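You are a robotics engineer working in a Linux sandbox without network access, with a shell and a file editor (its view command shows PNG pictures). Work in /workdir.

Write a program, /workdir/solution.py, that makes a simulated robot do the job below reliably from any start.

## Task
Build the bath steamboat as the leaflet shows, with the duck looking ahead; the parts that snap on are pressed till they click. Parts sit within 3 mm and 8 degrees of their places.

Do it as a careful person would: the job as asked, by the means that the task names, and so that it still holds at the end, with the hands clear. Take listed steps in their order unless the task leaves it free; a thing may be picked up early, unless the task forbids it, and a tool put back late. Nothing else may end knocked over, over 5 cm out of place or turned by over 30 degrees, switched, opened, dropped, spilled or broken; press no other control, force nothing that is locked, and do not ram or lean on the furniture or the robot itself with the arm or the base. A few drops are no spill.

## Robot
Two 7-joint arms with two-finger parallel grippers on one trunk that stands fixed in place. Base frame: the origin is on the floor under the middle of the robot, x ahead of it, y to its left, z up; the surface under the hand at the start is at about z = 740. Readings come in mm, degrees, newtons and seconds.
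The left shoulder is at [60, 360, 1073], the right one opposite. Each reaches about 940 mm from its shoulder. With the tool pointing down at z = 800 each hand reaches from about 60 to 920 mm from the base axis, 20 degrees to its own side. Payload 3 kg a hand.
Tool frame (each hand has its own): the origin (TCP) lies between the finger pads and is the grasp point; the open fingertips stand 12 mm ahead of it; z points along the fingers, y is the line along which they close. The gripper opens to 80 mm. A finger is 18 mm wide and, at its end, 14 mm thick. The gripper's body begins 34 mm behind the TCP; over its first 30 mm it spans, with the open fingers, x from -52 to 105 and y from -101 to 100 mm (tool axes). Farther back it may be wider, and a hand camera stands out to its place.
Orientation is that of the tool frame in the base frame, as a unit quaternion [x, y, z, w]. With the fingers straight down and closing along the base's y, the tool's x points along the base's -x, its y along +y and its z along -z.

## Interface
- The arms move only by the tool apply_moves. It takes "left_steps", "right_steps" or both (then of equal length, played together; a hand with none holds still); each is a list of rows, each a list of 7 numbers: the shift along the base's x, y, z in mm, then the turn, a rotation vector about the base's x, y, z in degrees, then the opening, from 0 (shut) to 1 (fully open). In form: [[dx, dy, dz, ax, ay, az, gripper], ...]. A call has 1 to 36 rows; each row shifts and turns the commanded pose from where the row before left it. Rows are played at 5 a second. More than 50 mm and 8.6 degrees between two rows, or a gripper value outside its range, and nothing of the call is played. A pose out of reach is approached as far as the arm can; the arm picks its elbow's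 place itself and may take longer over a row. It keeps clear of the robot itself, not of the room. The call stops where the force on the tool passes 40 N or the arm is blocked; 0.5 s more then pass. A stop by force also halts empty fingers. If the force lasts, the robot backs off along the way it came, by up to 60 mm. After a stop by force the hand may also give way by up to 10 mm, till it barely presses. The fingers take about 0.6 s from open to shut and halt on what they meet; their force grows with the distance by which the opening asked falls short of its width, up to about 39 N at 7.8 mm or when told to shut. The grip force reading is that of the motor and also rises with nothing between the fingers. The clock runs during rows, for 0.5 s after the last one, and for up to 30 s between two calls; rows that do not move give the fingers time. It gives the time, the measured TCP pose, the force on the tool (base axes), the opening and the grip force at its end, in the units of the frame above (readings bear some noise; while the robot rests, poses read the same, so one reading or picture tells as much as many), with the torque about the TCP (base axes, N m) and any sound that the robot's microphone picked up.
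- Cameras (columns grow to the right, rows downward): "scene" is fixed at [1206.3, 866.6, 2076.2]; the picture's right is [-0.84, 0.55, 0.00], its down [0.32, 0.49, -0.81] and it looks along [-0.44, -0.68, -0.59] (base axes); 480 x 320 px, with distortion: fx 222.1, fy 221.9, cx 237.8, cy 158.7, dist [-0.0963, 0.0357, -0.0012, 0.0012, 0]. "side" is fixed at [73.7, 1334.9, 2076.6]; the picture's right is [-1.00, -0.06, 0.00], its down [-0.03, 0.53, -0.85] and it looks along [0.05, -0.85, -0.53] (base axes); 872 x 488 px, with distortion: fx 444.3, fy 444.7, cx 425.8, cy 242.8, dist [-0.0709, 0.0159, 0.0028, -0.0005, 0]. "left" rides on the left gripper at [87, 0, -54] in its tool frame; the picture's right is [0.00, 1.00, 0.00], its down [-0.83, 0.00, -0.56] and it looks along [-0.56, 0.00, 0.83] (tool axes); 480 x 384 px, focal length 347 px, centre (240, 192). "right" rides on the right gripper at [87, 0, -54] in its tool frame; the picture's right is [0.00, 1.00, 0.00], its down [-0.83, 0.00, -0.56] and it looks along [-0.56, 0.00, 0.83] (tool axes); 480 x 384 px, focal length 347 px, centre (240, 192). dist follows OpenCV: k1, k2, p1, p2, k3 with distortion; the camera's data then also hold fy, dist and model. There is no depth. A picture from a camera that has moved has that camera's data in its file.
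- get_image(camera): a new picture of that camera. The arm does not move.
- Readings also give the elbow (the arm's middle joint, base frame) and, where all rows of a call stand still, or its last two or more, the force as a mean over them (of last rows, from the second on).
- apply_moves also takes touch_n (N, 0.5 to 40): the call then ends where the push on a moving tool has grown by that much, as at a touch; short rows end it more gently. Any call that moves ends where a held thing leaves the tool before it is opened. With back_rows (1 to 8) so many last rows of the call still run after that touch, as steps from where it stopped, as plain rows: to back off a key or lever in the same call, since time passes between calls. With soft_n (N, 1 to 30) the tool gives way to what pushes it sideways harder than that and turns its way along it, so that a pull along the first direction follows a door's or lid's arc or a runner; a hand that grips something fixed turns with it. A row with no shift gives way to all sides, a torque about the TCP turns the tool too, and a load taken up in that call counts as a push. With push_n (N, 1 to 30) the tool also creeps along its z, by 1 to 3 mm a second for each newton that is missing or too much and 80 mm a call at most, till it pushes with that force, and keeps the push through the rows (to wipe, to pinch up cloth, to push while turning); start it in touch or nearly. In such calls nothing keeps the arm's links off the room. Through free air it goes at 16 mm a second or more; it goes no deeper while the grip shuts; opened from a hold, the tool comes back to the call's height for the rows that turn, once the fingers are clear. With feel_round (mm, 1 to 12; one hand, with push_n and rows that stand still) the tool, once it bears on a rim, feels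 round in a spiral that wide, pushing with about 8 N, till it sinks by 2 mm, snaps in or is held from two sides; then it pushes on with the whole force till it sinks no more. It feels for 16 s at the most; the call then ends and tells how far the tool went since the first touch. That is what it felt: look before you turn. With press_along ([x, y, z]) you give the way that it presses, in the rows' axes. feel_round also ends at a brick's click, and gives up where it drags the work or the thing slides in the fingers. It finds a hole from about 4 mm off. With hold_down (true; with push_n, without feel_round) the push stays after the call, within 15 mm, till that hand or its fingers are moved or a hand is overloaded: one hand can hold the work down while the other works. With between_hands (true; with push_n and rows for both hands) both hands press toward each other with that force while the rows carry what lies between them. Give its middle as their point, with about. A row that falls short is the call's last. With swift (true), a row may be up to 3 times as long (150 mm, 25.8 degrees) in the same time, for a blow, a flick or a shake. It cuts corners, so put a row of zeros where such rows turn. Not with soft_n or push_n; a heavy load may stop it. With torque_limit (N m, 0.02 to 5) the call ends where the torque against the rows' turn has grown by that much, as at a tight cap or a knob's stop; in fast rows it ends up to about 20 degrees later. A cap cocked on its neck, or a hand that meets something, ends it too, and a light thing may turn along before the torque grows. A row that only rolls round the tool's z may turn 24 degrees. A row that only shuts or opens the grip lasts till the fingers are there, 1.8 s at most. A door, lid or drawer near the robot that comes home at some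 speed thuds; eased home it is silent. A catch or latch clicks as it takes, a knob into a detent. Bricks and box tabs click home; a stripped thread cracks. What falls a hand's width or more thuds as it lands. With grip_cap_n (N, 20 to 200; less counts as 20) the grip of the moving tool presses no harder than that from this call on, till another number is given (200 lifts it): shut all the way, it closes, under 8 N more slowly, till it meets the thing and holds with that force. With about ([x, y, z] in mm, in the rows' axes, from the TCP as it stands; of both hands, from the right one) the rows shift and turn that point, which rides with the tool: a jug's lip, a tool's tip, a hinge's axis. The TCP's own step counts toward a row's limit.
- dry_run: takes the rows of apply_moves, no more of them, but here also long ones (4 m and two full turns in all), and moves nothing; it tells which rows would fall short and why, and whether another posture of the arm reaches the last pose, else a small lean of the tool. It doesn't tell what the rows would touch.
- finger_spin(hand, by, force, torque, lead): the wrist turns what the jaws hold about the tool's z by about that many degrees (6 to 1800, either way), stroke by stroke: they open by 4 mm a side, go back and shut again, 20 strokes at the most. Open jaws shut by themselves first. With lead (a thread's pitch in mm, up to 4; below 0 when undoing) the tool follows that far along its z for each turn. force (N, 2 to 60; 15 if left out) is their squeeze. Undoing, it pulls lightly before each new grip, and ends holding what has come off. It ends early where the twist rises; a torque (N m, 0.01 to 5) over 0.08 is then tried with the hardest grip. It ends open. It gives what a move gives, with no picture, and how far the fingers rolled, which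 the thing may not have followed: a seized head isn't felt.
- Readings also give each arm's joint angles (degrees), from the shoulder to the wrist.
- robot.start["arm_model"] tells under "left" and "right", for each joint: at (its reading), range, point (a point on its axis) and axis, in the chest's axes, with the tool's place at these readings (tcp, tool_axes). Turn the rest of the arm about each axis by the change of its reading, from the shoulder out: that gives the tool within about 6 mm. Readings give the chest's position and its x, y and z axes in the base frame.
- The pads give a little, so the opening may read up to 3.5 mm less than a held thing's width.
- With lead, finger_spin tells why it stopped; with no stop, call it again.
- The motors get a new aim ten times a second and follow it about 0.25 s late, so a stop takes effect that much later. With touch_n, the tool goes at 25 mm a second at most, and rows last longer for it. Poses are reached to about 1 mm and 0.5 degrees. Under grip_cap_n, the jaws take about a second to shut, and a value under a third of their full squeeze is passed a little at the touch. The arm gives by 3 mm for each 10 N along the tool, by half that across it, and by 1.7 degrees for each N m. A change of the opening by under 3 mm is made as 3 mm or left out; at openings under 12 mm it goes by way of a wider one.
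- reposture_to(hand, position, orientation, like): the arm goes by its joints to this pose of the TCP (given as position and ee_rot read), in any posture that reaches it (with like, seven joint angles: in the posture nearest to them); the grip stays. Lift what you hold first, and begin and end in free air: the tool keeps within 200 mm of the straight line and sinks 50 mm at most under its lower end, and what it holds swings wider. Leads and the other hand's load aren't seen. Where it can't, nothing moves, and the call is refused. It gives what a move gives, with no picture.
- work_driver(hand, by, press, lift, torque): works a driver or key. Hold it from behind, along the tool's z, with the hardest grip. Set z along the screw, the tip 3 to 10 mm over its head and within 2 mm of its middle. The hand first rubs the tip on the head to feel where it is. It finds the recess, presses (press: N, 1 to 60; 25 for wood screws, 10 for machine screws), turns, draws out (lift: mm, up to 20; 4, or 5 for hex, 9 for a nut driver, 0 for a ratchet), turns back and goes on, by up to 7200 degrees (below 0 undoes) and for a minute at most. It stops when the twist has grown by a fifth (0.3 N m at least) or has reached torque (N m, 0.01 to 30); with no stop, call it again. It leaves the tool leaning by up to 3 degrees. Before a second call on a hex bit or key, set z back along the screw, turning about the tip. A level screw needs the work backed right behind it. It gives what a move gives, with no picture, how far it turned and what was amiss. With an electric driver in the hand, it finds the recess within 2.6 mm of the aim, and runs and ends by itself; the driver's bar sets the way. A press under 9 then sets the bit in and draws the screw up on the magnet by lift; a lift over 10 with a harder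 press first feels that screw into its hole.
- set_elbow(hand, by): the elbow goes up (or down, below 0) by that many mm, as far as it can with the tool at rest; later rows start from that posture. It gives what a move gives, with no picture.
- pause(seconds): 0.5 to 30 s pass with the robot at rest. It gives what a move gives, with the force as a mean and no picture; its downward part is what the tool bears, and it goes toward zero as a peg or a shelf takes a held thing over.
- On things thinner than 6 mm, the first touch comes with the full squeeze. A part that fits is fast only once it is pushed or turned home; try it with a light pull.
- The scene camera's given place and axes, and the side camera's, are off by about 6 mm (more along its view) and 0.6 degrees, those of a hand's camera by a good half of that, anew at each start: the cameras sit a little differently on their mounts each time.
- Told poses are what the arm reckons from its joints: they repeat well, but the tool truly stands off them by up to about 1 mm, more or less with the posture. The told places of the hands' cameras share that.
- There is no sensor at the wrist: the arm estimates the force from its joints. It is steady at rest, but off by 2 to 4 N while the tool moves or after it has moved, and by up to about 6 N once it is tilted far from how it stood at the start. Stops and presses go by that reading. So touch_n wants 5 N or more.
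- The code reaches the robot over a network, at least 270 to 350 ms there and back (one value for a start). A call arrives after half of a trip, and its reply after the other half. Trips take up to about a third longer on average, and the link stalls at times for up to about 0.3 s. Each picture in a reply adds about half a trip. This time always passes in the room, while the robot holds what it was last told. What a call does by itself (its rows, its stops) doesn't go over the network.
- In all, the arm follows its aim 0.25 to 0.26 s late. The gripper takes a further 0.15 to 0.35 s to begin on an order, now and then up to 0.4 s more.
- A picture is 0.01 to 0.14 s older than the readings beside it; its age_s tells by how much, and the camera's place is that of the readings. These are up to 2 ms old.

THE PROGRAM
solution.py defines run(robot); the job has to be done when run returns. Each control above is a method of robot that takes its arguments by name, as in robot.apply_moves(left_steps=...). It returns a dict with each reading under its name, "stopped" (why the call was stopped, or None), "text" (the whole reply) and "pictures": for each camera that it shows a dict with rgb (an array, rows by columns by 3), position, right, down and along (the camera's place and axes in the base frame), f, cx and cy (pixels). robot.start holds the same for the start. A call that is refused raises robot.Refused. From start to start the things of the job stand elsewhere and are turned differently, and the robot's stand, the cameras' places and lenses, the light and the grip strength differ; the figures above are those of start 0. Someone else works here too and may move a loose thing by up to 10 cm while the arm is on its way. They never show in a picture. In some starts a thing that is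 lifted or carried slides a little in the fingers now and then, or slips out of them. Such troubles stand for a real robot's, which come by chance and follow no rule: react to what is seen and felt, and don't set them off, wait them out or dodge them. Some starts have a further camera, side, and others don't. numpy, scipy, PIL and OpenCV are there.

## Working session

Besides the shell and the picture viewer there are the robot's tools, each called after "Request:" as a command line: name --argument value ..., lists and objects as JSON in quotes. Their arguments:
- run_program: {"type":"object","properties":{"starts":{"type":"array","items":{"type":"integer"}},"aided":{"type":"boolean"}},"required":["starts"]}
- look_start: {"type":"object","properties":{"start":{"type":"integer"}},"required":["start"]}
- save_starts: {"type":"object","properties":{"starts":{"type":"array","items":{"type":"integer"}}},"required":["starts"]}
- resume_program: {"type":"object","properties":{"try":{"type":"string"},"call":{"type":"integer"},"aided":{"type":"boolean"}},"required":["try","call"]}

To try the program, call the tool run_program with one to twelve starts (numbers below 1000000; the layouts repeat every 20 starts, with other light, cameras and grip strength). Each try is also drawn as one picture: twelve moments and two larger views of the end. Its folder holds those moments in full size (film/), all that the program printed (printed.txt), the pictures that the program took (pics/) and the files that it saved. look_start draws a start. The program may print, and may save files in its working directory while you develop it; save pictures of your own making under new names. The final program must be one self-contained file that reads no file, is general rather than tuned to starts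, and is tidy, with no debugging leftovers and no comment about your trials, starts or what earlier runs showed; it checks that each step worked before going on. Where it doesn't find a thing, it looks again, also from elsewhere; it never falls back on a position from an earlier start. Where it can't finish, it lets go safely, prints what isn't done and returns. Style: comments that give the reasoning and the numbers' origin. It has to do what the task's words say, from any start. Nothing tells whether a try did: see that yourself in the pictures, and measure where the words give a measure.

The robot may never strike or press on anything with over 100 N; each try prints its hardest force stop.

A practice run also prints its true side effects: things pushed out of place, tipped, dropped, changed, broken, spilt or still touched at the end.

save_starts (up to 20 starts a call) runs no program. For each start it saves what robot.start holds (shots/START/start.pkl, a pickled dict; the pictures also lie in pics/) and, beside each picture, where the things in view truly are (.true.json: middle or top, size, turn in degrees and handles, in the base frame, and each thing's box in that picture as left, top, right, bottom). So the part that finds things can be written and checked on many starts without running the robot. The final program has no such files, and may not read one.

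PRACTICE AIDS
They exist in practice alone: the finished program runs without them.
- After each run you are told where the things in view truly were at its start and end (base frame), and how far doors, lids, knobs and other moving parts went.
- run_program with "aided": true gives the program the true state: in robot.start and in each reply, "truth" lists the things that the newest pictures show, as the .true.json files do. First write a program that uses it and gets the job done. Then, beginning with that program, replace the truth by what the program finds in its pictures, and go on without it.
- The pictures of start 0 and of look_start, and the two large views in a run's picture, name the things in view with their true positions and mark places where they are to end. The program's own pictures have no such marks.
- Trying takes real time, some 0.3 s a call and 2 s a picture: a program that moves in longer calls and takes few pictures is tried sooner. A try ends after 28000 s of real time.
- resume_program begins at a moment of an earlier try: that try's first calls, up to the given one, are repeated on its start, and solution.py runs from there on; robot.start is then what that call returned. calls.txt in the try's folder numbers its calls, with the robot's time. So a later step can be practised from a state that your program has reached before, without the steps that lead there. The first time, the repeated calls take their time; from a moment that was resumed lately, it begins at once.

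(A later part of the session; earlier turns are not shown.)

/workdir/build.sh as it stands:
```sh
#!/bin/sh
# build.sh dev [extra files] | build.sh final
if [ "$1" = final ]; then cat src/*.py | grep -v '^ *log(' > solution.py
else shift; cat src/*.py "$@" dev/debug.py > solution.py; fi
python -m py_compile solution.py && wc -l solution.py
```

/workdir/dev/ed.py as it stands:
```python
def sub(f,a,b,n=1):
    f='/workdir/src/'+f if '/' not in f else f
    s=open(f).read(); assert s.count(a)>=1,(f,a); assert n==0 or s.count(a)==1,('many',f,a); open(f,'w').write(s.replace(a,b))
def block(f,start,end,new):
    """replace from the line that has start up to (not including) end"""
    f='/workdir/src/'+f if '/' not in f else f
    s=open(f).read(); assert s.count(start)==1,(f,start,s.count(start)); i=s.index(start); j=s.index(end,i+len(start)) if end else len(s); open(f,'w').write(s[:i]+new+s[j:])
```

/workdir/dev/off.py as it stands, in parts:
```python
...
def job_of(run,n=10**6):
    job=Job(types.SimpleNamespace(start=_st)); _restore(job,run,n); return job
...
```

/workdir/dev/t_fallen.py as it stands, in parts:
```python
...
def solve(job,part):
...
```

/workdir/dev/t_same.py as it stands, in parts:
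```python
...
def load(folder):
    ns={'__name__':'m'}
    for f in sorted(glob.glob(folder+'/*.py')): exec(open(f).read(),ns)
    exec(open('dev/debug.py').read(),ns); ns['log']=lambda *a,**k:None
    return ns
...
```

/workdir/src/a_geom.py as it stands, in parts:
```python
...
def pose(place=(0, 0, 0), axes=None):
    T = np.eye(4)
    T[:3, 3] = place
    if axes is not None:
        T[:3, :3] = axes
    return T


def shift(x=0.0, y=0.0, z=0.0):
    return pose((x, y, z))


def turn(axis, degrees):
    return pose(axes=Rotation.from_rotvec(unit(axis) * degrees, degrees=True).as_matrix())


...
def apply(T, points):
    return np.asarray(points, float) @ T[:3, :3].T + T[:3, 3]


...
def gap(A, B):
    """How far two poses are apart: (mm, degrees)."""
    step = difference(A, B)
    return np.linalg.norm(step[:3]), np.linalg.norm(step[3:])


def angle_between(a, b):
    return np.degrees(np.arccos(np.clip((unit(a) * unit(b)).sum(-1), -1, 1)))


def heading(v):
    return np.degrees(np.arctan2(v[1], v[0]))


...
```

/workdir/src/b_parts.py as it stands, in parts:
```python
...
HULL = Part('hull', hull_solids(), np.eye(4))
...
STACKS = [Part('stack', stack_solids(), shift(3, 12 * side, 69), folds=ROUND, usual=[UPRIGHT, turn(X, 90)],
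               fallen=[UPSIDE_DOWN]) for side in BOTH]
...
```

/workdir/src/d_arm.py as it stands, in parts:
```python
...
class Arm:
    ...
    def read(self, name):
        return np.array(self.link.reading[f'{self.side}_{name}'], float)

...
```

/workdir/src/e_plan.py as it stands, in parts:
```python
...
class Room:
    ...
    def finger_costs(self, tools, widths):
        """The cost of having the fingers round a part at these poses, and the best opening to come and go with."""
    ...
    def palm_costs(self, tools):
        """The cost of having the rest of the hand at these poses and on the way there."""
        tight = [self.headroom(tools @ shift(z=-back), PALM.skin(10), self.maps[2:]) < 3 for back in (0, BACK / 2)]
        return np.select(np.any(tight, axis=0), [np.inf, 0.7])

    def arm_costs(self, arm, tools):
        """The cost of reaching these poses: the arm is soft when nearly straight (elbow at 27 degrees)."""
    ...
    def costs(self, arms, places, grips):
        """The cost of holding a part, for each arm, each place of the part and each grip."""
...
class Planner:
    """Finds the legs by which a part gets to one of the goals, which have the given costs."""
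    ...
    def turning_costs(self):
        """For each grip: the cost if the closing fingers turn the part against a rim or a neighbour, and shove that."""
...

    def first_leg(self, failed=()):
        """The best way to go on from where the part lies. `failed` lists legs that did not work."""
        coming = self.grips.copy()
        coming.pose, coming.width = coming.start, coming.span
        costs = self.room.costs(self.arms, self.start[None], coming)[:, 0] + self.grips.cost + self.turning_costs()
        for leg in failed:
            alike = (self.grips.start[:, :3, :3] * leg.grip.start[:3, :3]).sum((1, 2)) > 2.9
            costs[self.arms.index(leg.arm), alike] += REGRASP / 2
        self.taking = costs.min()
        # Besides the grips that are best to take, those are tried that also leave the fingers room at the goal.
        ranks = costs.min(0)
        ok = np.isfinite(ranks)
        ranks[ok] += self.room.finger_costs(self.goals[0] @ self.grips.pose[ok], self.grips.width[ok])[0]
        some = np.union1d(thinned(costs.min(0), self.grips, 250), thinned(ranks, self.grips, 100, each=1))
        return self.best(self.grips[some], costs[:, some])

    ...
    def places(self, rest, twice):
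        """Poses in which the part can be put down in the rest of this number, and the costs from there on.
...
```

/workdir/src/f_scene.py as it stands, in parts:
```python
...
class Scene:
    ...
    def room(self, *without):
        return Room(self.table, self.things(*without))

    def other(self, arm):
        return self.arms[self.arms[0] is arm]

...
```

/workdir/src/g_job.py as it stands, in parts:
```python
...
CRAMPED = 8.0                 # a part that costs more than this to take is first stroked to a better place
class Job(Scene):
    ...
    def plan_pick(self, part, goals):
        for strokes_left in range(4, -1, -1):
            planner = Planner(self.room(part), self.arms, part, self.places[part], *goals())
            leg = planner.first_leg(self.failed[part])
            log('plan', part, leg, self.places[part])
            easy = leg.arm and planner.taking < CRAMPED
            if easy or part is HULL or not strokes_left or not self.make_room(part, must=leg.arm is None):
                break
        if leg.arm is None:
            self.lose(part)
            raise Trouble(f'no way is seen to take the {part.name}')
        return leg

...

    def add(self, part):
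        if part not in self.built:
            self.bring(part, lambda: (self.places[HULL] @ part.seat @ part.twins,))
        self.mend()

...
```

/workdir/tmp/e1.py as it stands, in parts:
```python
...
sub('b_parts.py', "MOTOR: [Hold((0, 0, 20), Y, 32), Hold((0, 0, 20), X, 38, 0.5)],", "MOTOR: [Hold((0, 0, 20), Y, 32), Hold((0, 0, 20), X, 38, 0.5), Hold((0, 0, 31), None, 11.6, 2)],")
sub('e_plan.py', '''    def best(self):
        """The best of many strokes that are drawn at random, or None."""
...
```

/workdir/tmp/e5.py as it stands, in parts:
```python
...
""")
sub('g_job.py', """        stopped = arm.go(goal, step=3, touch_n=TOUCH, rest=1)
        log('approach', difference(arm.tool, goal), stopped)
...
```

View /workdir/tmp/v.png

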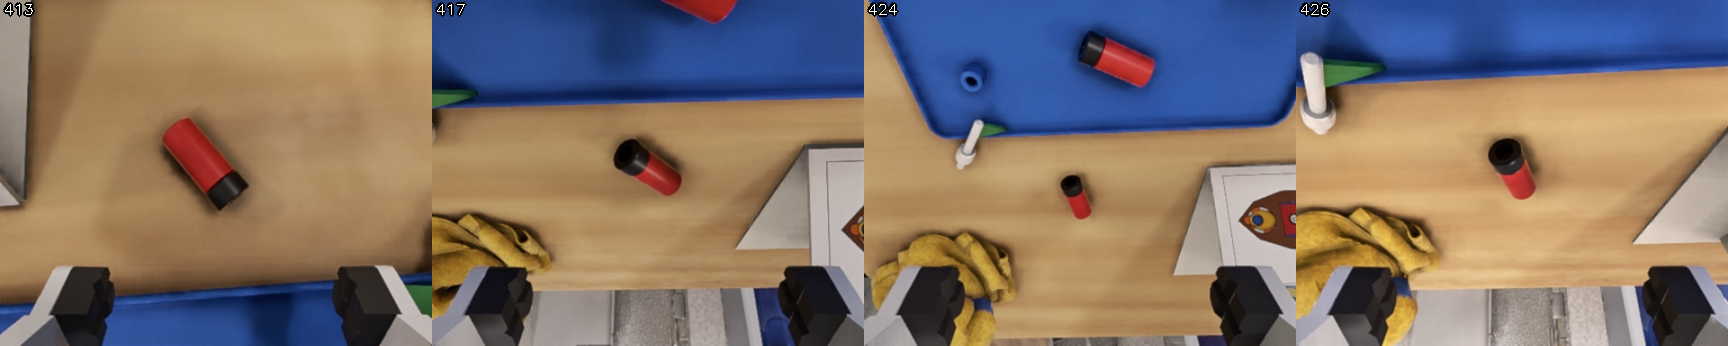

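```bash
cd /workdir && export OPENBLAS_NUM_THREADS=1 && for f in runs/02[2-9]_*/log.txt runs/031*/log.txt; do awk -v f=${f:5:-8} '$3=="plan"{p=$4" "$5" "$6" "$7" "$8" "$9" "$10; if(s){print "      -> "p; s=0}} $3=="stroke"{printf "%s %s | %s", f, p, ($NF=="]"?$(NF-1):$NF); s=1}' $f; done | cut -c1-150; cat > tmp/t4.py <<'EOF'
exec(open('dev/off.py').read())
job=job_of('runs/029_start24',436)
for part in STACKS:
    T=job.places[part]; room=job.room(part)
    print(apply(T,part.middle), heading(T[:3,2]))
    P=Planner(room,job.arms,part,T,job.places[HULL]@part.seat@part.twins); leg=P.first_leg(); print(leg.cost,leg.kind,P.taking)
    G=P.grips.copy(); G.pose,G.width=G.start,G.span
    c=room.costs(job.arms,T[None],G)[:,0].min(0)+G.cost
    seen=set()
    for k in np.argsort(c)[:300]:
        if not np.isfinite(c[k]) or G.aim[k] in seen or len(seen)>7: continue
        seen.add(G.aim[k]); t=(T@G.pose[k])[None]; a=job.arms[1]
        print(f'  c{c[k]:.1f} grip{G.cost[k]:.1f} arm{room.arm_costs(a,t)[0]:.1f} fing{room.finger_costs(t,G.width[[k]])[0][0]:.1f} palm{room.palm_costs(t)[0]:.1f} tilt{angle_between(t[0,:3,2],-Z):.0f} w{P.grips.width[k]:.0f} tw{gap(P.grips.pose[k],G.start[k])[1]:.0f}',t[0,:3,3],a.chain.solve(t)[0][0])
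EOF
python tmp/t4.py
```

```text
022_start4 stack r table c17.5 w18 tilt38 tw40 | 0.      -> stack r table c18.7 w44 tilt45 tw6
022_start4 stack r table c18.7 w44 tilt45 tw6 | 1.      -> stack r table c13.7 w44 tilt38 tw0
022_start5 mast NONE [ 950.1 -457.2 750. ] | 0.      -> mast r home c10.8 w6 tilt49 tw0
022_start5 mast r table c17.2 w13 tilt34 tw25 | 0.      -> mast r table c12.9 w13 tilt28 tw0
022_start7 mast NONE [ 912.6 -151. 747.8] [ | 1.      -> mast NONE [ 894.4 -169. 748.6] [
022_start7 mast NONE [ 894.4 -169. 748.6] [ | 1.      -> mast r table c17.7 w6 tilt34 tw40
022_start7 mast r table c17.7 w6 tilt34 tw40 | 1.      -> mast r table c16.5 w6 tilt27 tw40
022_start7 mast r table c16.5 w6 tilt27 tw40 | 1.      -> mast r hand c13.8 w13 tilt50 tw40
024_start12 duck NONE [ 653.3 -397.8 753.5] [-0.5 | 0.      -> duck r hand c6.1 w36 tilt51 tw0
024_start7 mast NONE [ 912. -151.7 748.8] [ | 1.      -> mast NONE [ 909.7 -149.7 748.9] [
024_start7 mast NONE [ 909.7 -149.7 748.9] [ | 1.      -> mast r table c15.9 w70 tilt30 tw6
025_start13 mast r hand c12.4 w6 tilt12 tw25 | 1.      -> mast r table c13.2 w70 tilt22 tw13
025_start15 duck NONE [ 546.6 -277. 753.9] [0.5 | 1.      -> duck l hand c7.6 w36 tilt45 tw0
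026_start18 duck NONE [1051.4 -525.4 760.2] [ 0. | duck      -> duck NONE [1051.4 -525.4 760.2] [ 0.
026_start18 duck NONE [1051.4 -525.4 760.2] [ 0. | duck      -> duck NONE [1051.4 -525.4 760.2] [ 0.
026_start18 duck NONE [1051.4 -525.4 760.2] [ 0. | duck      -> duck NONE [1051.4 -525.4 760.2] [ 0.
026_start18 duck NONE [1051.4 -525.4 760.2] [ 0. | duck      -> duck NONE [1051.4 -525.4 760.2] [ 0.
026_start18 duck NONE [1051.4 -525.4 760.2] [ 0. | duck      -> duck NONE [1051.4 -525.4 760.2] [ 0.
026_start18 duck NONE [1051.4 -525.4 760.2] [ 0. | duck      -> duck NONE [1051.4 -525.4 760.2] [ 0.
026_start18 duck NONE [1051.4 -525.4 760.2] [ 0. | duck026_start19 winder NONE [611.4 108.2 752.1] [-0. 1. | 0.      -> winder r hand c5.9 w14 tilt17 
026_start19 winder NONE [603.8 115.9 753.3] [ 0. | 0.      -> winder r hand c5.4 w14 tilt11 tw0
027_start18 winder NONE [600.6 199.4 752.7] [-0. 1. | 0.      -> winder l hand c6.0 w14 tilt7 tw0
027_start8 stack NONE [ 865.7 -189.3 749.3] [-0. | 0.      -> stack r table c7.2 w18 tilt22 tw0
027_start9 mast NONE [ 832.3 -444.2 751.9] [ | 1.      -> mast r hand c4.4 w13 tilt1 tw0
028_start29 motor NONE [663. 66.4 786. ] [ | 0.      -> motor l home c2.9 w32 tilt8 tw0
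028_start29 wheelhouse NONE [ 736.5 -139.2 755.7] [-1. | wheelhouse      -> wheelhouse NONE [ 735.9 -138.4 754.8] [-1.
028_start29 wheelhouse NONE [ 735.9 -138.4 754.8] [-1. | wheelhouse      -> wheelhouse NONE [ 736.2 -138.1 754.9] [-1.
028_start29 wheelhouse NONE [ 736.2 -138.1 754.9] [-1. | wheelhouse      -> wheelhouse NONE [ 736. -138.3 754.8] [-1.
028_start29 wheelhouse NONE [ 736. -138.3 754.8] [-1. | wheelhouse      -> wheelhouse NONE [ 736.7 -138.6 755.4] [-1.
028_start29 wheelhouse NONE [ 736.7 -138.6 755.4] [-1. | wheelhouse      -> wheelhouse NONE [ 737.4 -138.9 756.6] [-1.
028_start29 wheelhouse NONE [ 737.4 -138.9 756.6] [-1. | wheelhouse      -> wheelhouse NONE [ 738. -139. 757.9] [-1.
028_start29 wheelhouse NONE [ 738. -139. 757.9] [-1. | wheelhouse028_start38 winder NONE [600.9 198.7 753. ] [-0. | 0.      -> winder l hand c5.5 w14 
028_start47 mast NONE [ 913.2 -152. 747.9] [ | 1.      -> mast NONE [ 914.2 -149.8 748. ]
028_start47 mast NONE [ 914.2 -149.8 748. ] | 1.      -> mast r table c14.5 w70 tilt29 tw0
029_start22 ballast NONE [593.6 -20.9 748.8] [ 0. | ballast      -> ballast NONE [593.4 -20.4 746.2] [ 0.
029_start22 ballast NONE [593.4 -20.4 746.2] [ 0. | 1.      -> ballast NONE [591.4 -21.3 753.1] [-0. 0.
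029_start22 ballast NONE [591.4 -21.3 753.1] [-0. 0. | 0.      -> ballast r home c1.2 w20 tilt0 tw0
029_start22 ballast NONE [593.8 -20.3 746.2] [ 0. | 1.      -> ballast NONE [595. -20.2 749.1] [-0. 0.
029_start22 ballast NONE [595. -20.2 749.1] [-0. 0. | ballast      -> ballast NONE [596. -19.9 746.2] [ 0.
029_start22 ballast NONE [596. -19.9 746.2] [ 0. | ballast      -> ballast NONE [595.8 -19.8 746.6] [ 0.
029_start22 ballast NONE [595.8 -19.8 746.6] [ 0. | ballast      -> ballast NONE [595.7 -20. 746.6] [ 0.
029_start22 ballast NONE [595.7 -20. 746.6] [ 0. | ballast029_start24 stack r table c17.5 w18 tilt38 tw40 | 0.      -> stack r table c14.1 w44 tilt37 
031_start25 mast NONE [ 951.1 -458.7 750. ] | 0.      -> mast r table c13.3 w13 tilt35 tw0
031_start30 winder NONE [854.1 183.7 752.9] [ 0. | 0.      -> winder l hand c10.4 w14 tilt18 tw13
[ 941.9 -375.7  749.1] -154.55781238411942
17.55943534445914 table 9.550258298993143
  c9.6 grip5.9 arm2.2 fing0.0 palm0.7 tilt38 w18 tw40 [ 930.4 -380.1  759.3] [   4.5   80.2  -11.2   48.7   -5.1   15.7 -154.9]
[ 843.  -379.1  753.1] -116.49087944031021
6.485391608721645 hand 0.4504240584549246
  c0.5 grip0.1 arm0.1 fing0.0 palm0.0 tilt15 w18 tw0 [ 837.4 -390.3  758.4] [ -9.3  65.1   7.4  64.4  10.3  45.8 -76.9]
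  c0.5 grip0.1 arm0.1 fing0.0 palm0.0 tilt15 w18 tw0 [ 837.4 -390.3  758.4] [ -9.3  65.2   7.4  64.4  10.4  45.9 -76.9]
  c0.6 grip0.1 arm0.3 fing0.0 palm0.0 tilt8 w18 tw0 [ 837.7 -389.7  758.5] [ -5.5  66.5   3.4  60.3   5.   50.4 -70.8]
  c0.6 grip0.1 arm0.3 fing0.0 palm0.0 tilt8 w18 tw0 [ 837.7 -389.7  758.5] [ -5.5  66.5   3.4  60.3   5.   50.5 -70.8]
  c0.6 grip0.2 arm0.1 fing0.0 palm0.0 tilt23 w18 tw0 [ 838.3 -388.4  759.3] [-13.2  64.8  12.   66.9  15.8  42.7 -83.3]
  c0.6 grip0.2 arm0.1 fing0.0 palm0.0 tilt23 w18 tw0 [ 838.3 -388.4  759.3] [-13.2  64.8  12.   66.9  15.8  42.7 -83.3]
  c0.7 grip0.2 arm0.1 fing0.0 palm0.0 tilt23 w18 tw0 [ 838.3 -388.4  759.3] [-13.2  64.8  12.   66.9  15.8  42.7  96.7]
  c0.7 grip0.2 arm0.1 fing0.0 palm0.0 tilt23 w18 tw0 [ 838.3 -388.4  759.3] [-13.2  64.9  12.   66.9  15.8  42.7  96.7]
```

```bash
cd /workdir && export OPENBLAS_NUM_THREADS=1 && cat > tmp/t4.py <<'EOF'
exec(open('dev/off.py').read())
job=job_of('runs/029_start24',436)
def show(part,T,room):
    print(apply(T,part.middle), heading(T[:3,2]))
    P=Planner(room,job.arms,part,T,job.places[HULL]@part.seat@part.twins); leg=P.first_leg(); print(leg.cost,leg.kind,P.taking)
    G=P.grips.copy(); G.pose,G.width=G.start,G.span
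    c=room.costs(job.arms,T[None],G)[:,0].min(0)+G.cost
    seen=set()
    for k in np.argsort(c)[:300]:
        key=(round(gap(P.grips.pose[k],G.start[k])[1]),round(P.grips.width[k]))
        if not np.isfinite(c[k]) or key in seen or len(seen)>5: continue
        seen.add(key); t=(T@G.pose[k])[None]; a=job.arms[1]
        print(f'  c{c[k]:.1f} grip{G.cost[k]:.1f} arm{room.arm_costs(a,t)[0]:.1f} fing{room.finger_costs(t,G.width[[k]])[0][0]:.1f} palm{room.palm_costs(t)[0]:.1f} tilt{angle_between(t[0,:3,2],-Z):.0f} w{P.grips.width[k]:.0f} tw{gap(P.grips.pose[k],G.start[k])[1]:.0f}',t[0,:3,3],a.chain.solve(t)[0][0])
part=STACKS[0]; T=job.places[part]
show(part,T,job.room(*STACKS))
m=apply(T,part.middle)
for x,y,yaw in [(950,-400,0),(960,-400,0),(974,-411,10)]:
    show(part,shift(x,y,m[2])@turn(Z,yaw-25.5)@shift(*-m)@T,job.room(*STACKS))
EOF
python tmp/t4.py
```

```text
[ 941.9 -375.7  749.1] -154.55781238411942
12.653971315922481 table 6.217356143413829
  c6.2 grip2.5 arm3.0 fing0.0 palm0.0 tilt38 w18 tw25 [ 930.9 -380.5  755.3] [  -2.2   80.5    1.7   48.6    0.7   13.4 -183.5]
  c8.4 grip5.3 arm2.3 fing0.1 palm0.0 tilt38 w18 tw40 [ 929.5 -379.9  757.3] [   4.6   80.2  -11.3   49.    -5.1   15.4 -154.8]
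[ 950.  -400.   749.1] 179.94218761588058
13.748825472552772 table 8.846986194388323
  c8.8 grip0.2 arm4.2 fing0.0 palm0.0 tilt45 w18 tw0 [ 937.1 -400.   755.1] [  -4.4   84.     3.9   46.2    0.5    4.8 -186. ]
  c9.6 grip1.3 arm5.4 fing0.0 palm0.0 tilt45 w18 tw6 [ 937.1 -400.2  755.1] [  -8.3   84.5   12.5   45.9    1.8    6.1 -199.7]
  c10.5 grip2.3 arm4.0 fing0.0 palm0.0 tilt45 w18 tw13 [ 938.5 -399.9  756.5] [   4.    85.   -14.9   44.9   -2.4    7.3 -156.2]
[ 960.  -400.   749.1] 179.94218761588058
inf None inf
[ 974.  -411.   749.1] -170.05781238411942
inf None inf
```

```bash
cd /workdir && export OPENBLAS_NUM_THREADS=1 && cat > tmp/e6.py <<'EOF'
import sys; sys.path.insert(0,'dev')
from ed import *
sub('e_plan.py', '''    def first_leg(self, failed=()):
        """The best way to go on from where the part lies. `failed` lists legs that did not work."""
        coming = self.grips.copy()
        coming.pose, coming.width = coming.start, coming.span
        costs = self.room.costs(self.arms, self.start[None], coming)[:, 0] + self.grips.cost + self.turning_costs()
''', '''    def taking_costs(self):
        """For each arm and grip: the cost of taking the part where it lies."""
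        coming = self.grips.copy()
        coming.pose, coming.width = coming.start, coming.span
        return self.room.costs(self.arms, self.start[None], coming)[:, 0] + self.grips.cost + self.turning_costs()

    def first_leg(self, failed=()):
        """The best way to go on from where the part lies. `failed` lists legs that did not work."""
        costs = self.taking_costs()
''')
sub('g_job.py', """            easy = leg.arm and planner.taking < CRAMPED
""", """            # A stack may roll anywhere when it is stroked, so even a poor grip on it is tried first.
            easy = leg.arm and (planner.taking < CRAMPED or part in STACKS and not self.failed[part])
""")
sub('g_job.py', """    def add(self, part):
        if part not in self.built:
""", '''    def sort_stacks(self):
        """The stacks are alike, so the easier one goes first; it may be in the way of the hand that takes the other."""
        first, second = (Planner(self.room(part), self.arms, part, self.places[part], [part.seat]).taking_costs().min()
                         for part in STACKS)
        if second < first:
            for known in (self.places, self.sights):
                known.update(zip(STACKS, [known[part] for part in STACKS[::-1]]))

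    def add(self, part):
        if part not in self.built:
            if part is STACKS[0] and all(stack in self.places for stack in STACKS):
                self.sort_stacks()
''')
EOF
python tmp/e6.py; grep -n '.\{121,\}' src/*.py | grep -v ': *log('; cat > tmp/t5.py <<'EOF'
exec(open('dev/off.py').read())
for run in sorted(glob.glob('runs/02[5-9]_start*')+glob.glob('runs/031*')):
    try:
        S=pickle.load(open(run+'/states.pkl','rb')); n=[k for k in S if len(S[k]['built'])==8][0]; job=job_of(run,n)
    except Exception as e: continue
    if not all(p in job.places for p in STACKS): continue
    c=lambda p,*w: round(float(Planner(job.room(p,*w),job.arms,p,job.places[p],[p.seat]).taking_costs().min()),1)
    before=[c(STACKS[0]),c(STACKS[1],STACKS[0])]; job.sort_stacks()
    print(run[5:],before,[c(STACKS[0]),c(STACKS[1],STACKS[0])],flush=True)
EOF
timeout 550 python tmp/t5.py
```

```text
025_start13 [1.0, 4.5] [1.0, 4.5]
025_start14 [1.6, 2.3] [1.6, 2.3]
025_start16 [1.4, 1.3] [1.3, 1.4]
025_start17 [4.7, 2.3] [2.3, 4.7]
026_start15 [5.8, 5.8] [5.8, 5.8]
026_start19 [3.1, 0.3] [0.3, 3.1]
026_start2 [1.6, 2.1] [1.6, 2.1]
026_start3 [1.6, 3.6] [1.6, 3.6]
027_start11 [2.2, 1.3] [1.3, 2.2]
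027_start18 [1.1, 0.1] [0.1, 1.1]
027_start6 [1.8, 1.2] [1.2, 1.8]
027_start8 [7.5, 2.9] [2.9, 7.5]
027_start9 [1.7, 0.3] [0.3, 1.7]
028_start28 [5.5, 3.8] [3.8, 5.5]
028_start29 [1.7, 0.4] [0.4, 1.7]
028_start33 [1.0, 4.2] [1.0, 4.2]
028_start38 [1.2, 0.1] [0.1, 1.2]
028_start47 [0.3, 2.0] [0.3, 2.0]
029_start20 [2.4, 2.3] [2.3, 2.4]
029_start21 [2.3, 2.0] [2.0, 2.3]
029_start24 [9.6, 0.5] [0.5, 6.2]
031_start23 [1.6, 3.6] [1.6, 3.6]
031_start25 [2.8, 2.0] [2.8, 2.0]
031_start26 [1.8, 1.2] [1.2, 1.8]
031_start30 [7.5, 2.7] [2.7, 7.5]
```

```bash
cd /workdir; ./build.sh final; python tmp/unused.py; grep -n '.\{121,\}' solution.py; cp solution.py bak/final2.py; mkdir -p bak/v10; cp src/*.py bak/v10/
```

```text
2440 solution.py
undefined set()
```

Request:
run_program --starts '[404,410,431,453,477]'

```text
start 404: the program ran to its end; ended at 1605 s after 518 calls; force stops 0; side effects: none; picture: runs/037_start404/film.png
truly, at the start (base frame, mm): boat hull middle [759.0, -64.0, 760.0], turned 33.0 degrees; ballast bar middle [760.0, 270.0, 752.0], turned -90.0 degrees; clockwork motor middle [760.0, 185.0, 767.0], turned -90.0 degrees; paddle wheel middle [830.0, 274.0, 770.0], turned -90.0 degrees; flag mast middle [910.0, -483.0, 747.0], turned -113.0 degrees; life ring middle [678.0, -369.0, 749.0], turned -73.0 degrees; wing winder middle [760.0, 120.0, 758.0], turned -90.0 degrees; boat deck middle [687.0, 202.0, 759.0], turned -90.0 degrees; boat cabin middle [850.0, 128.0, 764.0], turned -156.0 degrees; smokestack middle [842.0, -379.0, 753.0], turned -25.0 degrees; smokestack middle [941.0, -376.0, 749.0], turned 23.0 degrees; wheelhouse middle [765.0, -315.0, 758.0], turned -90.0 degrees; wheelhouse roof middle [667.0,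 -488.0, 756.0], turned 39.0 degrees; duck captain middle [777.0, -545.0, 752.0], turned -125.0 degrees; boat fittings tray middle [765.0, 205.0, 746.0], turned -90.0 degrees; boat tray middle [765.0, -385.0, 749.0], turned -90.0 degrees
truly, at the end (base frame, mm): boat hull middle [667.0, -83.0, 760.0], turned -88.0 degrees; ballast bar middle [668.0, -112.0, 754.0], turned -88.0 degrees; clockwork motor middle [666.0, -39.0, 769.0], turned -88.0 degrees; paddle wheel middle [663.0, 24.0, 770.0], turned -88.0 degrees; flag mast middle [911.0, -483.0, 747.0], turned -113.0 degrees; life ring middle [670.0, -170.0, 784.0], turned -179.0 degrees; wing winder middle [666.0, -39.0, 796.0], turned -89.0 degrees; boat deck middle [669.0, -135.0, 785.0], turned -89.0 degrees; boat cabin middle [668.0, -107.0, 800.0], turned -89.0 degrees; smokestack middle [680.0, -86.0, 831.0], turned 128.0 degrees; smokestack middle [941.0, -376.0, 749.0], turned 23.0 degrees; wheelhouse middle [765.0, -315.0, 758.0], turned -90.0 degrees; wheelhouse roof middle [667.0, -488.0, 756.0], turned 39.0 degrees; duck captain middle [670.0, -172.0, 811.0], turned -90.0 degrees
truly, parts that move: brown carton left bottom flap turns from 90 (shut) to 0 (open) degrees: 0 at the start, 0 to 0 on the way, 0 at the end
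Mishap: the stack does not stay where it is seen.
Mishap: the stack does not stay where it is seen.
Mishap: the stack does not stay where it is seen.
Mishap: the stack does not stay where it is seen.
Mishap: the stack does not stay where it is seen.
Mishap: the stack does not stay where it is seen.
Mishap: the stack does not stay where it is seen.
Mishap: the stack does not stay where it is seen.
Giving up: 8 tries have failed. Not done: stack, wheelhouse, roof, mast

start 410: the program ran to its end; ended at 1308 s after 596 calls; force stops 0; side effects: none; picture: runs/037_start410/film.png
truly, at the start (base frame, mm): boat hull middle [748.0, -30.0, 760.0], turned 156.0 degrees; ballast bar middle [760.0, 370.0, 752.0], turned -90.0 degrees; clockwork motor middle [760.0, 285.0, 767.0], turned -90.0 degrees; paddle wheel middle [830.0, 374.0, 770.0], turned -90.0 degrees; flag mast middle [859.0, -329.0, 749.0], turned 83.0 degrees; life ring middle [612.0, -279.0, 745.0], turned -99.0 degrees; wing winder middle [667.0, 151.0, 746.0], turned -132.0 degrees; boat deck middle [687.0, 302.0, 759.0], turned -90.0 degrees; boat cabin middle [840.0, 250.0, 764.0], turned -90.0 degrees; smokestack middle [934.0, -284.0, 749.0], turned -51.0 degrees; smokestack middle [880.0, -259.0, 753.0], turned 163.0 degrees; wheelhouse middle [777.0, -257.0, 758.0], turned 57.0 degrees; wheelhouse roof middle [669.0, -386.0, 756.0], turned -112.0 degrees; duck captain middle [741.0, -390.0, 756.0], turned 65.0 degrees; boat fittings tray middle [765.0, 305.0, 746.0], turned -90.0 degrees; boat tray middle [765.0, -285.0, 749.0], turned -90.0 degrees
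truly, at the end (base frame, mm): boat hull middle [685.0, -18.0, 760.0], turned -120.0 degrees; ballast bar middle [670.0, -43.0, 754.0], turned 60.0 degrees; clockwork motor middle [706.0, 20.0, 769.0], turned 60.0 degrees; paddle wheel middle [737.0, 74.0, 770.0], turned -120.0 degrees; flag mast middle [669.0, -45.0, 877.0], turned -119.0 degrees; life ring middle [642.0, -93.0, 784.0], turned -30.0 degrees; wing winder middle [706.0, 20.0, 796.0], turned 61.0 degrees; boat deck middle [659.0, -63.0, 785.0], turned -120.0 degrees; boat cabin middle [673.0, -39.0, 800.0], turned -120.0 degrees; smokestack middle [673.0, -15.0, 831.0], turned -52.0 degrees; smokestack middle [694.0, -27.0, 831.0], turned -12.0 degrees; wheelhouse middle [664.0, -55.0, 823.0], turned 60.0 degrees; wheelhouse roof middle [664.0, -55.0, 843.0], turned -119.0 degrees; duck captain middle [640.0, -96.0, 811.0], turned -122.0 degrees
The boat is built.

start 431: the program ran to its end; ended at 1185 s after 564 calls; force stops 0; side effects: none; picture: runs/037_start431/film.png
truly, at the start (base frame, mm): boat hull middle [714.0, -119.0, 760.0], turned -171.0 degrees; ballast bar middle [710.0, 320.0, 752.0], turned -90.0 degrees; clockwork motor middle [710.0, 235.0, 767.0], turned -90.0 degrees; paddle wheel middle [780.0, 324.0, 770.0], turned -90.0 degrees; flag mast middle [869.0, -371.0, 745.0], turned -144.0 degrees; life ring middle [635.0, -265.0, 749.0], turned -90.0 degrees; wing winder middle [710.0, 170.0, 758.0], turned -90.0 degrees; boat deck middle [637.0, 252.0, 759.0], turned -90.0 degrees; boat cabin middle [805.0, 244.0, 764.0], turned 143.0 degrees; smokestack middle [788.0, -228.0, 753.0], turned -93.0 degrees; smokestack middle [904.0, -280.0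, 749.0], turned 112.0 degrees; wheelhouse middle [731.0, -268.0, 758.0], turned 67.0 degrees; wheelhouse roof middle [756.0, -500.0, 752.0], turned 137.0 degrees; duck captain middle [611.0, -447.0, 757.0], turned 38.0 degrees; boat tray middle [715.0, -335.0, 749.0], turned -90.0 degrees; boat fittings tray middle [715.0, 255.0, 746.0], turned -90.0 degrees
truly, at the end (base frame, mm): boat hull middle [628.0, -44.0, 760.0], turned -88.0 degrees; ballast bar middle [629.0, -73.0, 754.0], turned 93.0 degrees; clockwork motor middle [627.0, 0.0, 769.0], turned -88.0 degrees; paddle wheel middle [624.0, 63.0, 770.0], turned 92.0 degrees; flag mast middle [629.0, -74.0, 877.0], turned -86.0 degrees; life ring middle [631.0, -131.0, 784.0], turned 2.0 degrees; wing winder middle [627.0, 0.0, 796.0], turned -88.0 degrees; boat deck middle [630.0, -96.0, 785.0], turned -88.0 degrees; boat cabin middle [629.0, -68.0, 800.0], turned -88.0 degrees; smokestack middle [640.0, -46.0, 831.0], turned -3.0 degrees; smokestack middle [616.0, -47.0, 831.0], turned 99.0 degrees; wheelhouse middle [630.0, -86.0, 823.0], turned 92.0 degrees; wheelhouse roof middle [630.0, -86.0, 843.0], turned -87.0 degrees; duck captain middle [632.0, -133.0, 811.0], turned -87.0 degrees
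Mishap: the hull has slipped out of the fingers.
The boat is built.

start 453: the program ran to its end; ended at 1392 s after 633 calls; force stops 0; side effects: none; picture: runs/037_start453/film.png
truly, at the start (base frame, mm): boat hull middle [736.0, 6.0, 760.0], turned 155.0 degrees; ballast bar middle [868.0, 328.0, 748.0], turned -101.0 degrees; clockwork motor middle [712.0, 280.0, 767.0], turned -87.0 degrees; paddle wheel middle [778.0, 372.0, 770.0], turned -87.0 degrees; life ring middle [557.0, -213.0, 745.0], turned -135.0 degrees; wing winder middle [716.0, 215.0, 758.0], turned -87.0 degrees; boat deck middle [639.0, 293.0, 759.0], turned -87.0 degrees; boat cabin middle [789.0, 278.0, 764.0], turned 9.0 degrees; smokestack middle [822.0, -171.0, 753.0], turned 83.0 degrees; smokestack middle [880.0, -228.0, 749.0], turned 172.0 degrees; wheelhouse middle [788.0, -306.0, 758.0], turned 56.0 degrees; wheelhouse roof middle [648.0, -396.0, 756.0], turned -77.0 degrees; duck captain middle [633.0, -303.0, 756.0], turned 70.0 degrees; boat fittings tray middle [716.0, 300.0, 746.0], turned -87.0 degrees
truly, at the end (base frame, mm): boat hull middle [621.0, -3.0, 760.0], turned -91.0 degrees; ballast bar middle [621.0, -32.0, 754.0], turned 89.0 degrees; clockwork motor middle [623.0, 41.0, 769.0], turned -91.0 degrees; paddle wheel middle [623.0, 104.0, 770.0], turned 89.0 degrees; flag mast middle [621.0, -33.0, 877.0], turned -91.0 degrees; life ring middle [620.0, -89.0, 784.0], turned -91.0 degrees; wing winder middle [623.0, 41.0, 796.0], turned -90.0 degrees; boat deck middle [620.0, -55.0, 785.0], turned -91.0 degrees; boat cabin middle [621.0, -27.0, 800.0], turned -91.0 degrees; smokestack middle [609.0, -5.0, 831.0], turned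 -23.0 degrees; smokestack middle [633.0, -6.0, 831.0], turned -129.0 degrees; wheelhouse middle [621.0, -45.0, 823.0], turned 89.0 degrees; wheelhouse roof middle [621.0, -45.0, 843.0], turned 89.0 degrees; duck captain middle [620.0, -92.0, 811.0], turned -91.0 degrees
Mishap: the cabin has slipped out of the fingers.
Mishap: the stack has slipped out of the fingers.
Mishap: the stack does not sit in the fingers as it was taken.
Mishap: the stack has slipped out of the fingers.
The boat is built.

start 477: the program ran to its end; ended at 1271 s after 590 calls; force stops 0; side effects: none; picture: runs/037_start477/film.png
truly, at the start (base frame, mm): boat hull middle [734.0, -40.0, 760.0], turned -8.0 degrees; ballast bar middle [710.0, 320.0, 752.0], turned -90.0 degrees; clockwork motor middle [728.0, 238.0, 767.0], turned -125.0 degrees; paddle wheel middle [780.0, 324.0, 770.0], turned -90.0 degrees; flag mast middle [861.0, -406.0, 751.0], turned -10.0 degrees; life ring middle [655.0, -302.0, 749.0], turned -162.0 degrees; wing winder middle [740.0, 181.0, 750.0], turned -103.0 degrees; boat deck middle [637.0, 252.0, 759.0], turned -90.0 degrees; boat cabin middle [805.0, 184.0, 764.0], turned -114.0 degrees; smokestack middle [825.0, -241.0, 753.0], turned 24.0 degrees; smokestack middle [854.0, -174.0, 749.0], turned 83.0 degrees; wheelhouse middle [720.0, -298.0, 758.0], turned 39.0 degrees; wheelhouse roof middle [762.0, -416.0, 756.0], turned 167.0 degrees; duck captain middle [603.0, -448.0, 757.0], turned -111.0 degrees; boat fittings tray middle [715.0, 255.0, 746.0], turned -90.0 degrees; boat tray middle [715.0, -335.0, 749.0], turned -90.0 degrees
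truly, at the end (base frame, mm): boat hull middle [622.0, -43.0, 760.0], turned -89.0 degrees; ballast bar middle [623.0, -72.0, 754.0], turned 91.0 degrees; clockwork motor middle [621.0, 1.0, 769.0], turned 91.0 degrees; paddle wheel middle [619.0, 63.0, 770.0], turned -89.0 degrees; flag mast middle [622.0, -73.0, 877.0], turned -90.0 degrees; life ring middle [624.0, -130.0, 784.0], turned 92.0 degrees; wing winder middle [621.0, 1.0, 796.0], turned 92.0 degrees; boat deck middle [623.0, -95.0, 785.0], turned -89.0 degrees; boat cabin middle [622.0, -67.0, 800.0], turned -89.0 degrees; smokestack middle [634.0, -45.0, 831.0], turned -20.0 degrees; smokestack middle [610.0, -46.0, 831.0], turned 24.0 degrees; wheelhouse middle [623.0, -85.0, 823.0], turned 92.0 degrees; wheelhouse roof middle [623.0, -85.0, 843.0], turned -88.0 degrees; duck captain middle [624.0, -132.0, 811.0], turned -90.0 degrees
The boat is built.
```

```bash
cd /workdir; ls runs/037_start404/pics/*.png | tail -90 | xargs -n1 basename | tr '\n' ' ' | sed 's/.png//g'; awk '$1>=352 && $1<=400' runs/037_start404/calls.txt | cut -c1-60 | paste - - - -
```

```text
239_right 247_right 249_right 257_right 259_right 261_right 264_left 268_left 278_left 282_left 285_left 290_left 310_left 313_left 320_left 322_left 324_left 327_left 339_left 342_left 351_left 353_left 355_left 359_left 372_left 375_right 383_right 385_right 387_right 390_left 393_left 402_left 404_left 407_left 426_left 430_right 433_right 435_right 437_right 440_right 443_right 446_right 450_right 452_right 454_right 456_right 459_right 461_right 466_right 470_right 472_right 474_right 476_right 479_right 481_right 485_right 488_right 491_right 493_right 495_right 497_right 499_right 504_right 507_right 509_right 511_right 513_right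 516_right 518_right 522_right 525_right 527_right 530_right 532_right 534_right 536_right 540_right 545_right 547_right 549_right 551_right 553_right 556_right 560_right 564_right 566_right 568_right 570_right 573_right 575_right 352 713.1 s apply_moves	353 714.5 s apply_moves	354 715.9 s apply_moves	355 719.7 s apply_moves
356 724.4 s apply_moves	357 724.8 s get_image	358 731.2 s apply_moves	359 731.5 s get_image
360 733.5 s apply_moves	361 734.7 s apply_moves	362 735.0 s get_image	363 736.5 s apply_moves
364 737.7 s apply_moves	365 738.9 s apply_moves	366 740.1 s apply_moves	367 742.1 s apply_moves
368 743.3 s apply_moves	369 744.5 s apply_moves	370 745.7 s apply_moves	371 746.9 s apply_moves
372 748.1 s apply_moves	373 749.4 s apply_moves	374 750.6 s apply_moves	375 751.8 s apply_moves
376 753.0 s apply_moves	377 754.4 s apply_moves	378 755.9 s apply_moves	379 758.2 s apply_moves
380 758.6 s get_image	381 770.4 s set_elbow	382 775.9 s apply_moves	383 783.2 s apply_moves
384 783.5 s get_image	385 797.4 s apply_moves	386 797.7 s get_image	387 810.2 s apply_moves
388 810.5 s get_image	389 825.3 s apply_moves	390 825.6 s get_image	391 839.9 s apply_moves
392 840.2 s get_image	393 860.7 s apply_moves	394 862.3 s apply_moves	395 862.6 s get_image
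396 864.8 s pause	397 869.6 s apply_moves	398 869.9 s get_image	399 890.7 s apply_moves
400 893.1 s apply_moves			
```

```bash
cd /workdir && ls && wc -l src/*.py solution.py
```

```text
__pycache__
bak
build.sh
dev
pics
runs
shots
solution.py
src
start0
tmp
   229 src/a_geom.py
   230 src/b_parts.py
   225 src/c_see.py
   143 src/c_seek.py
   158 src/c_table.py
   210 src/d_arm.py
   517 src/e_plan.py
   308 src/f_scene.py
   448 src/g_job.py
  2440 solution.py
  4908 total
```

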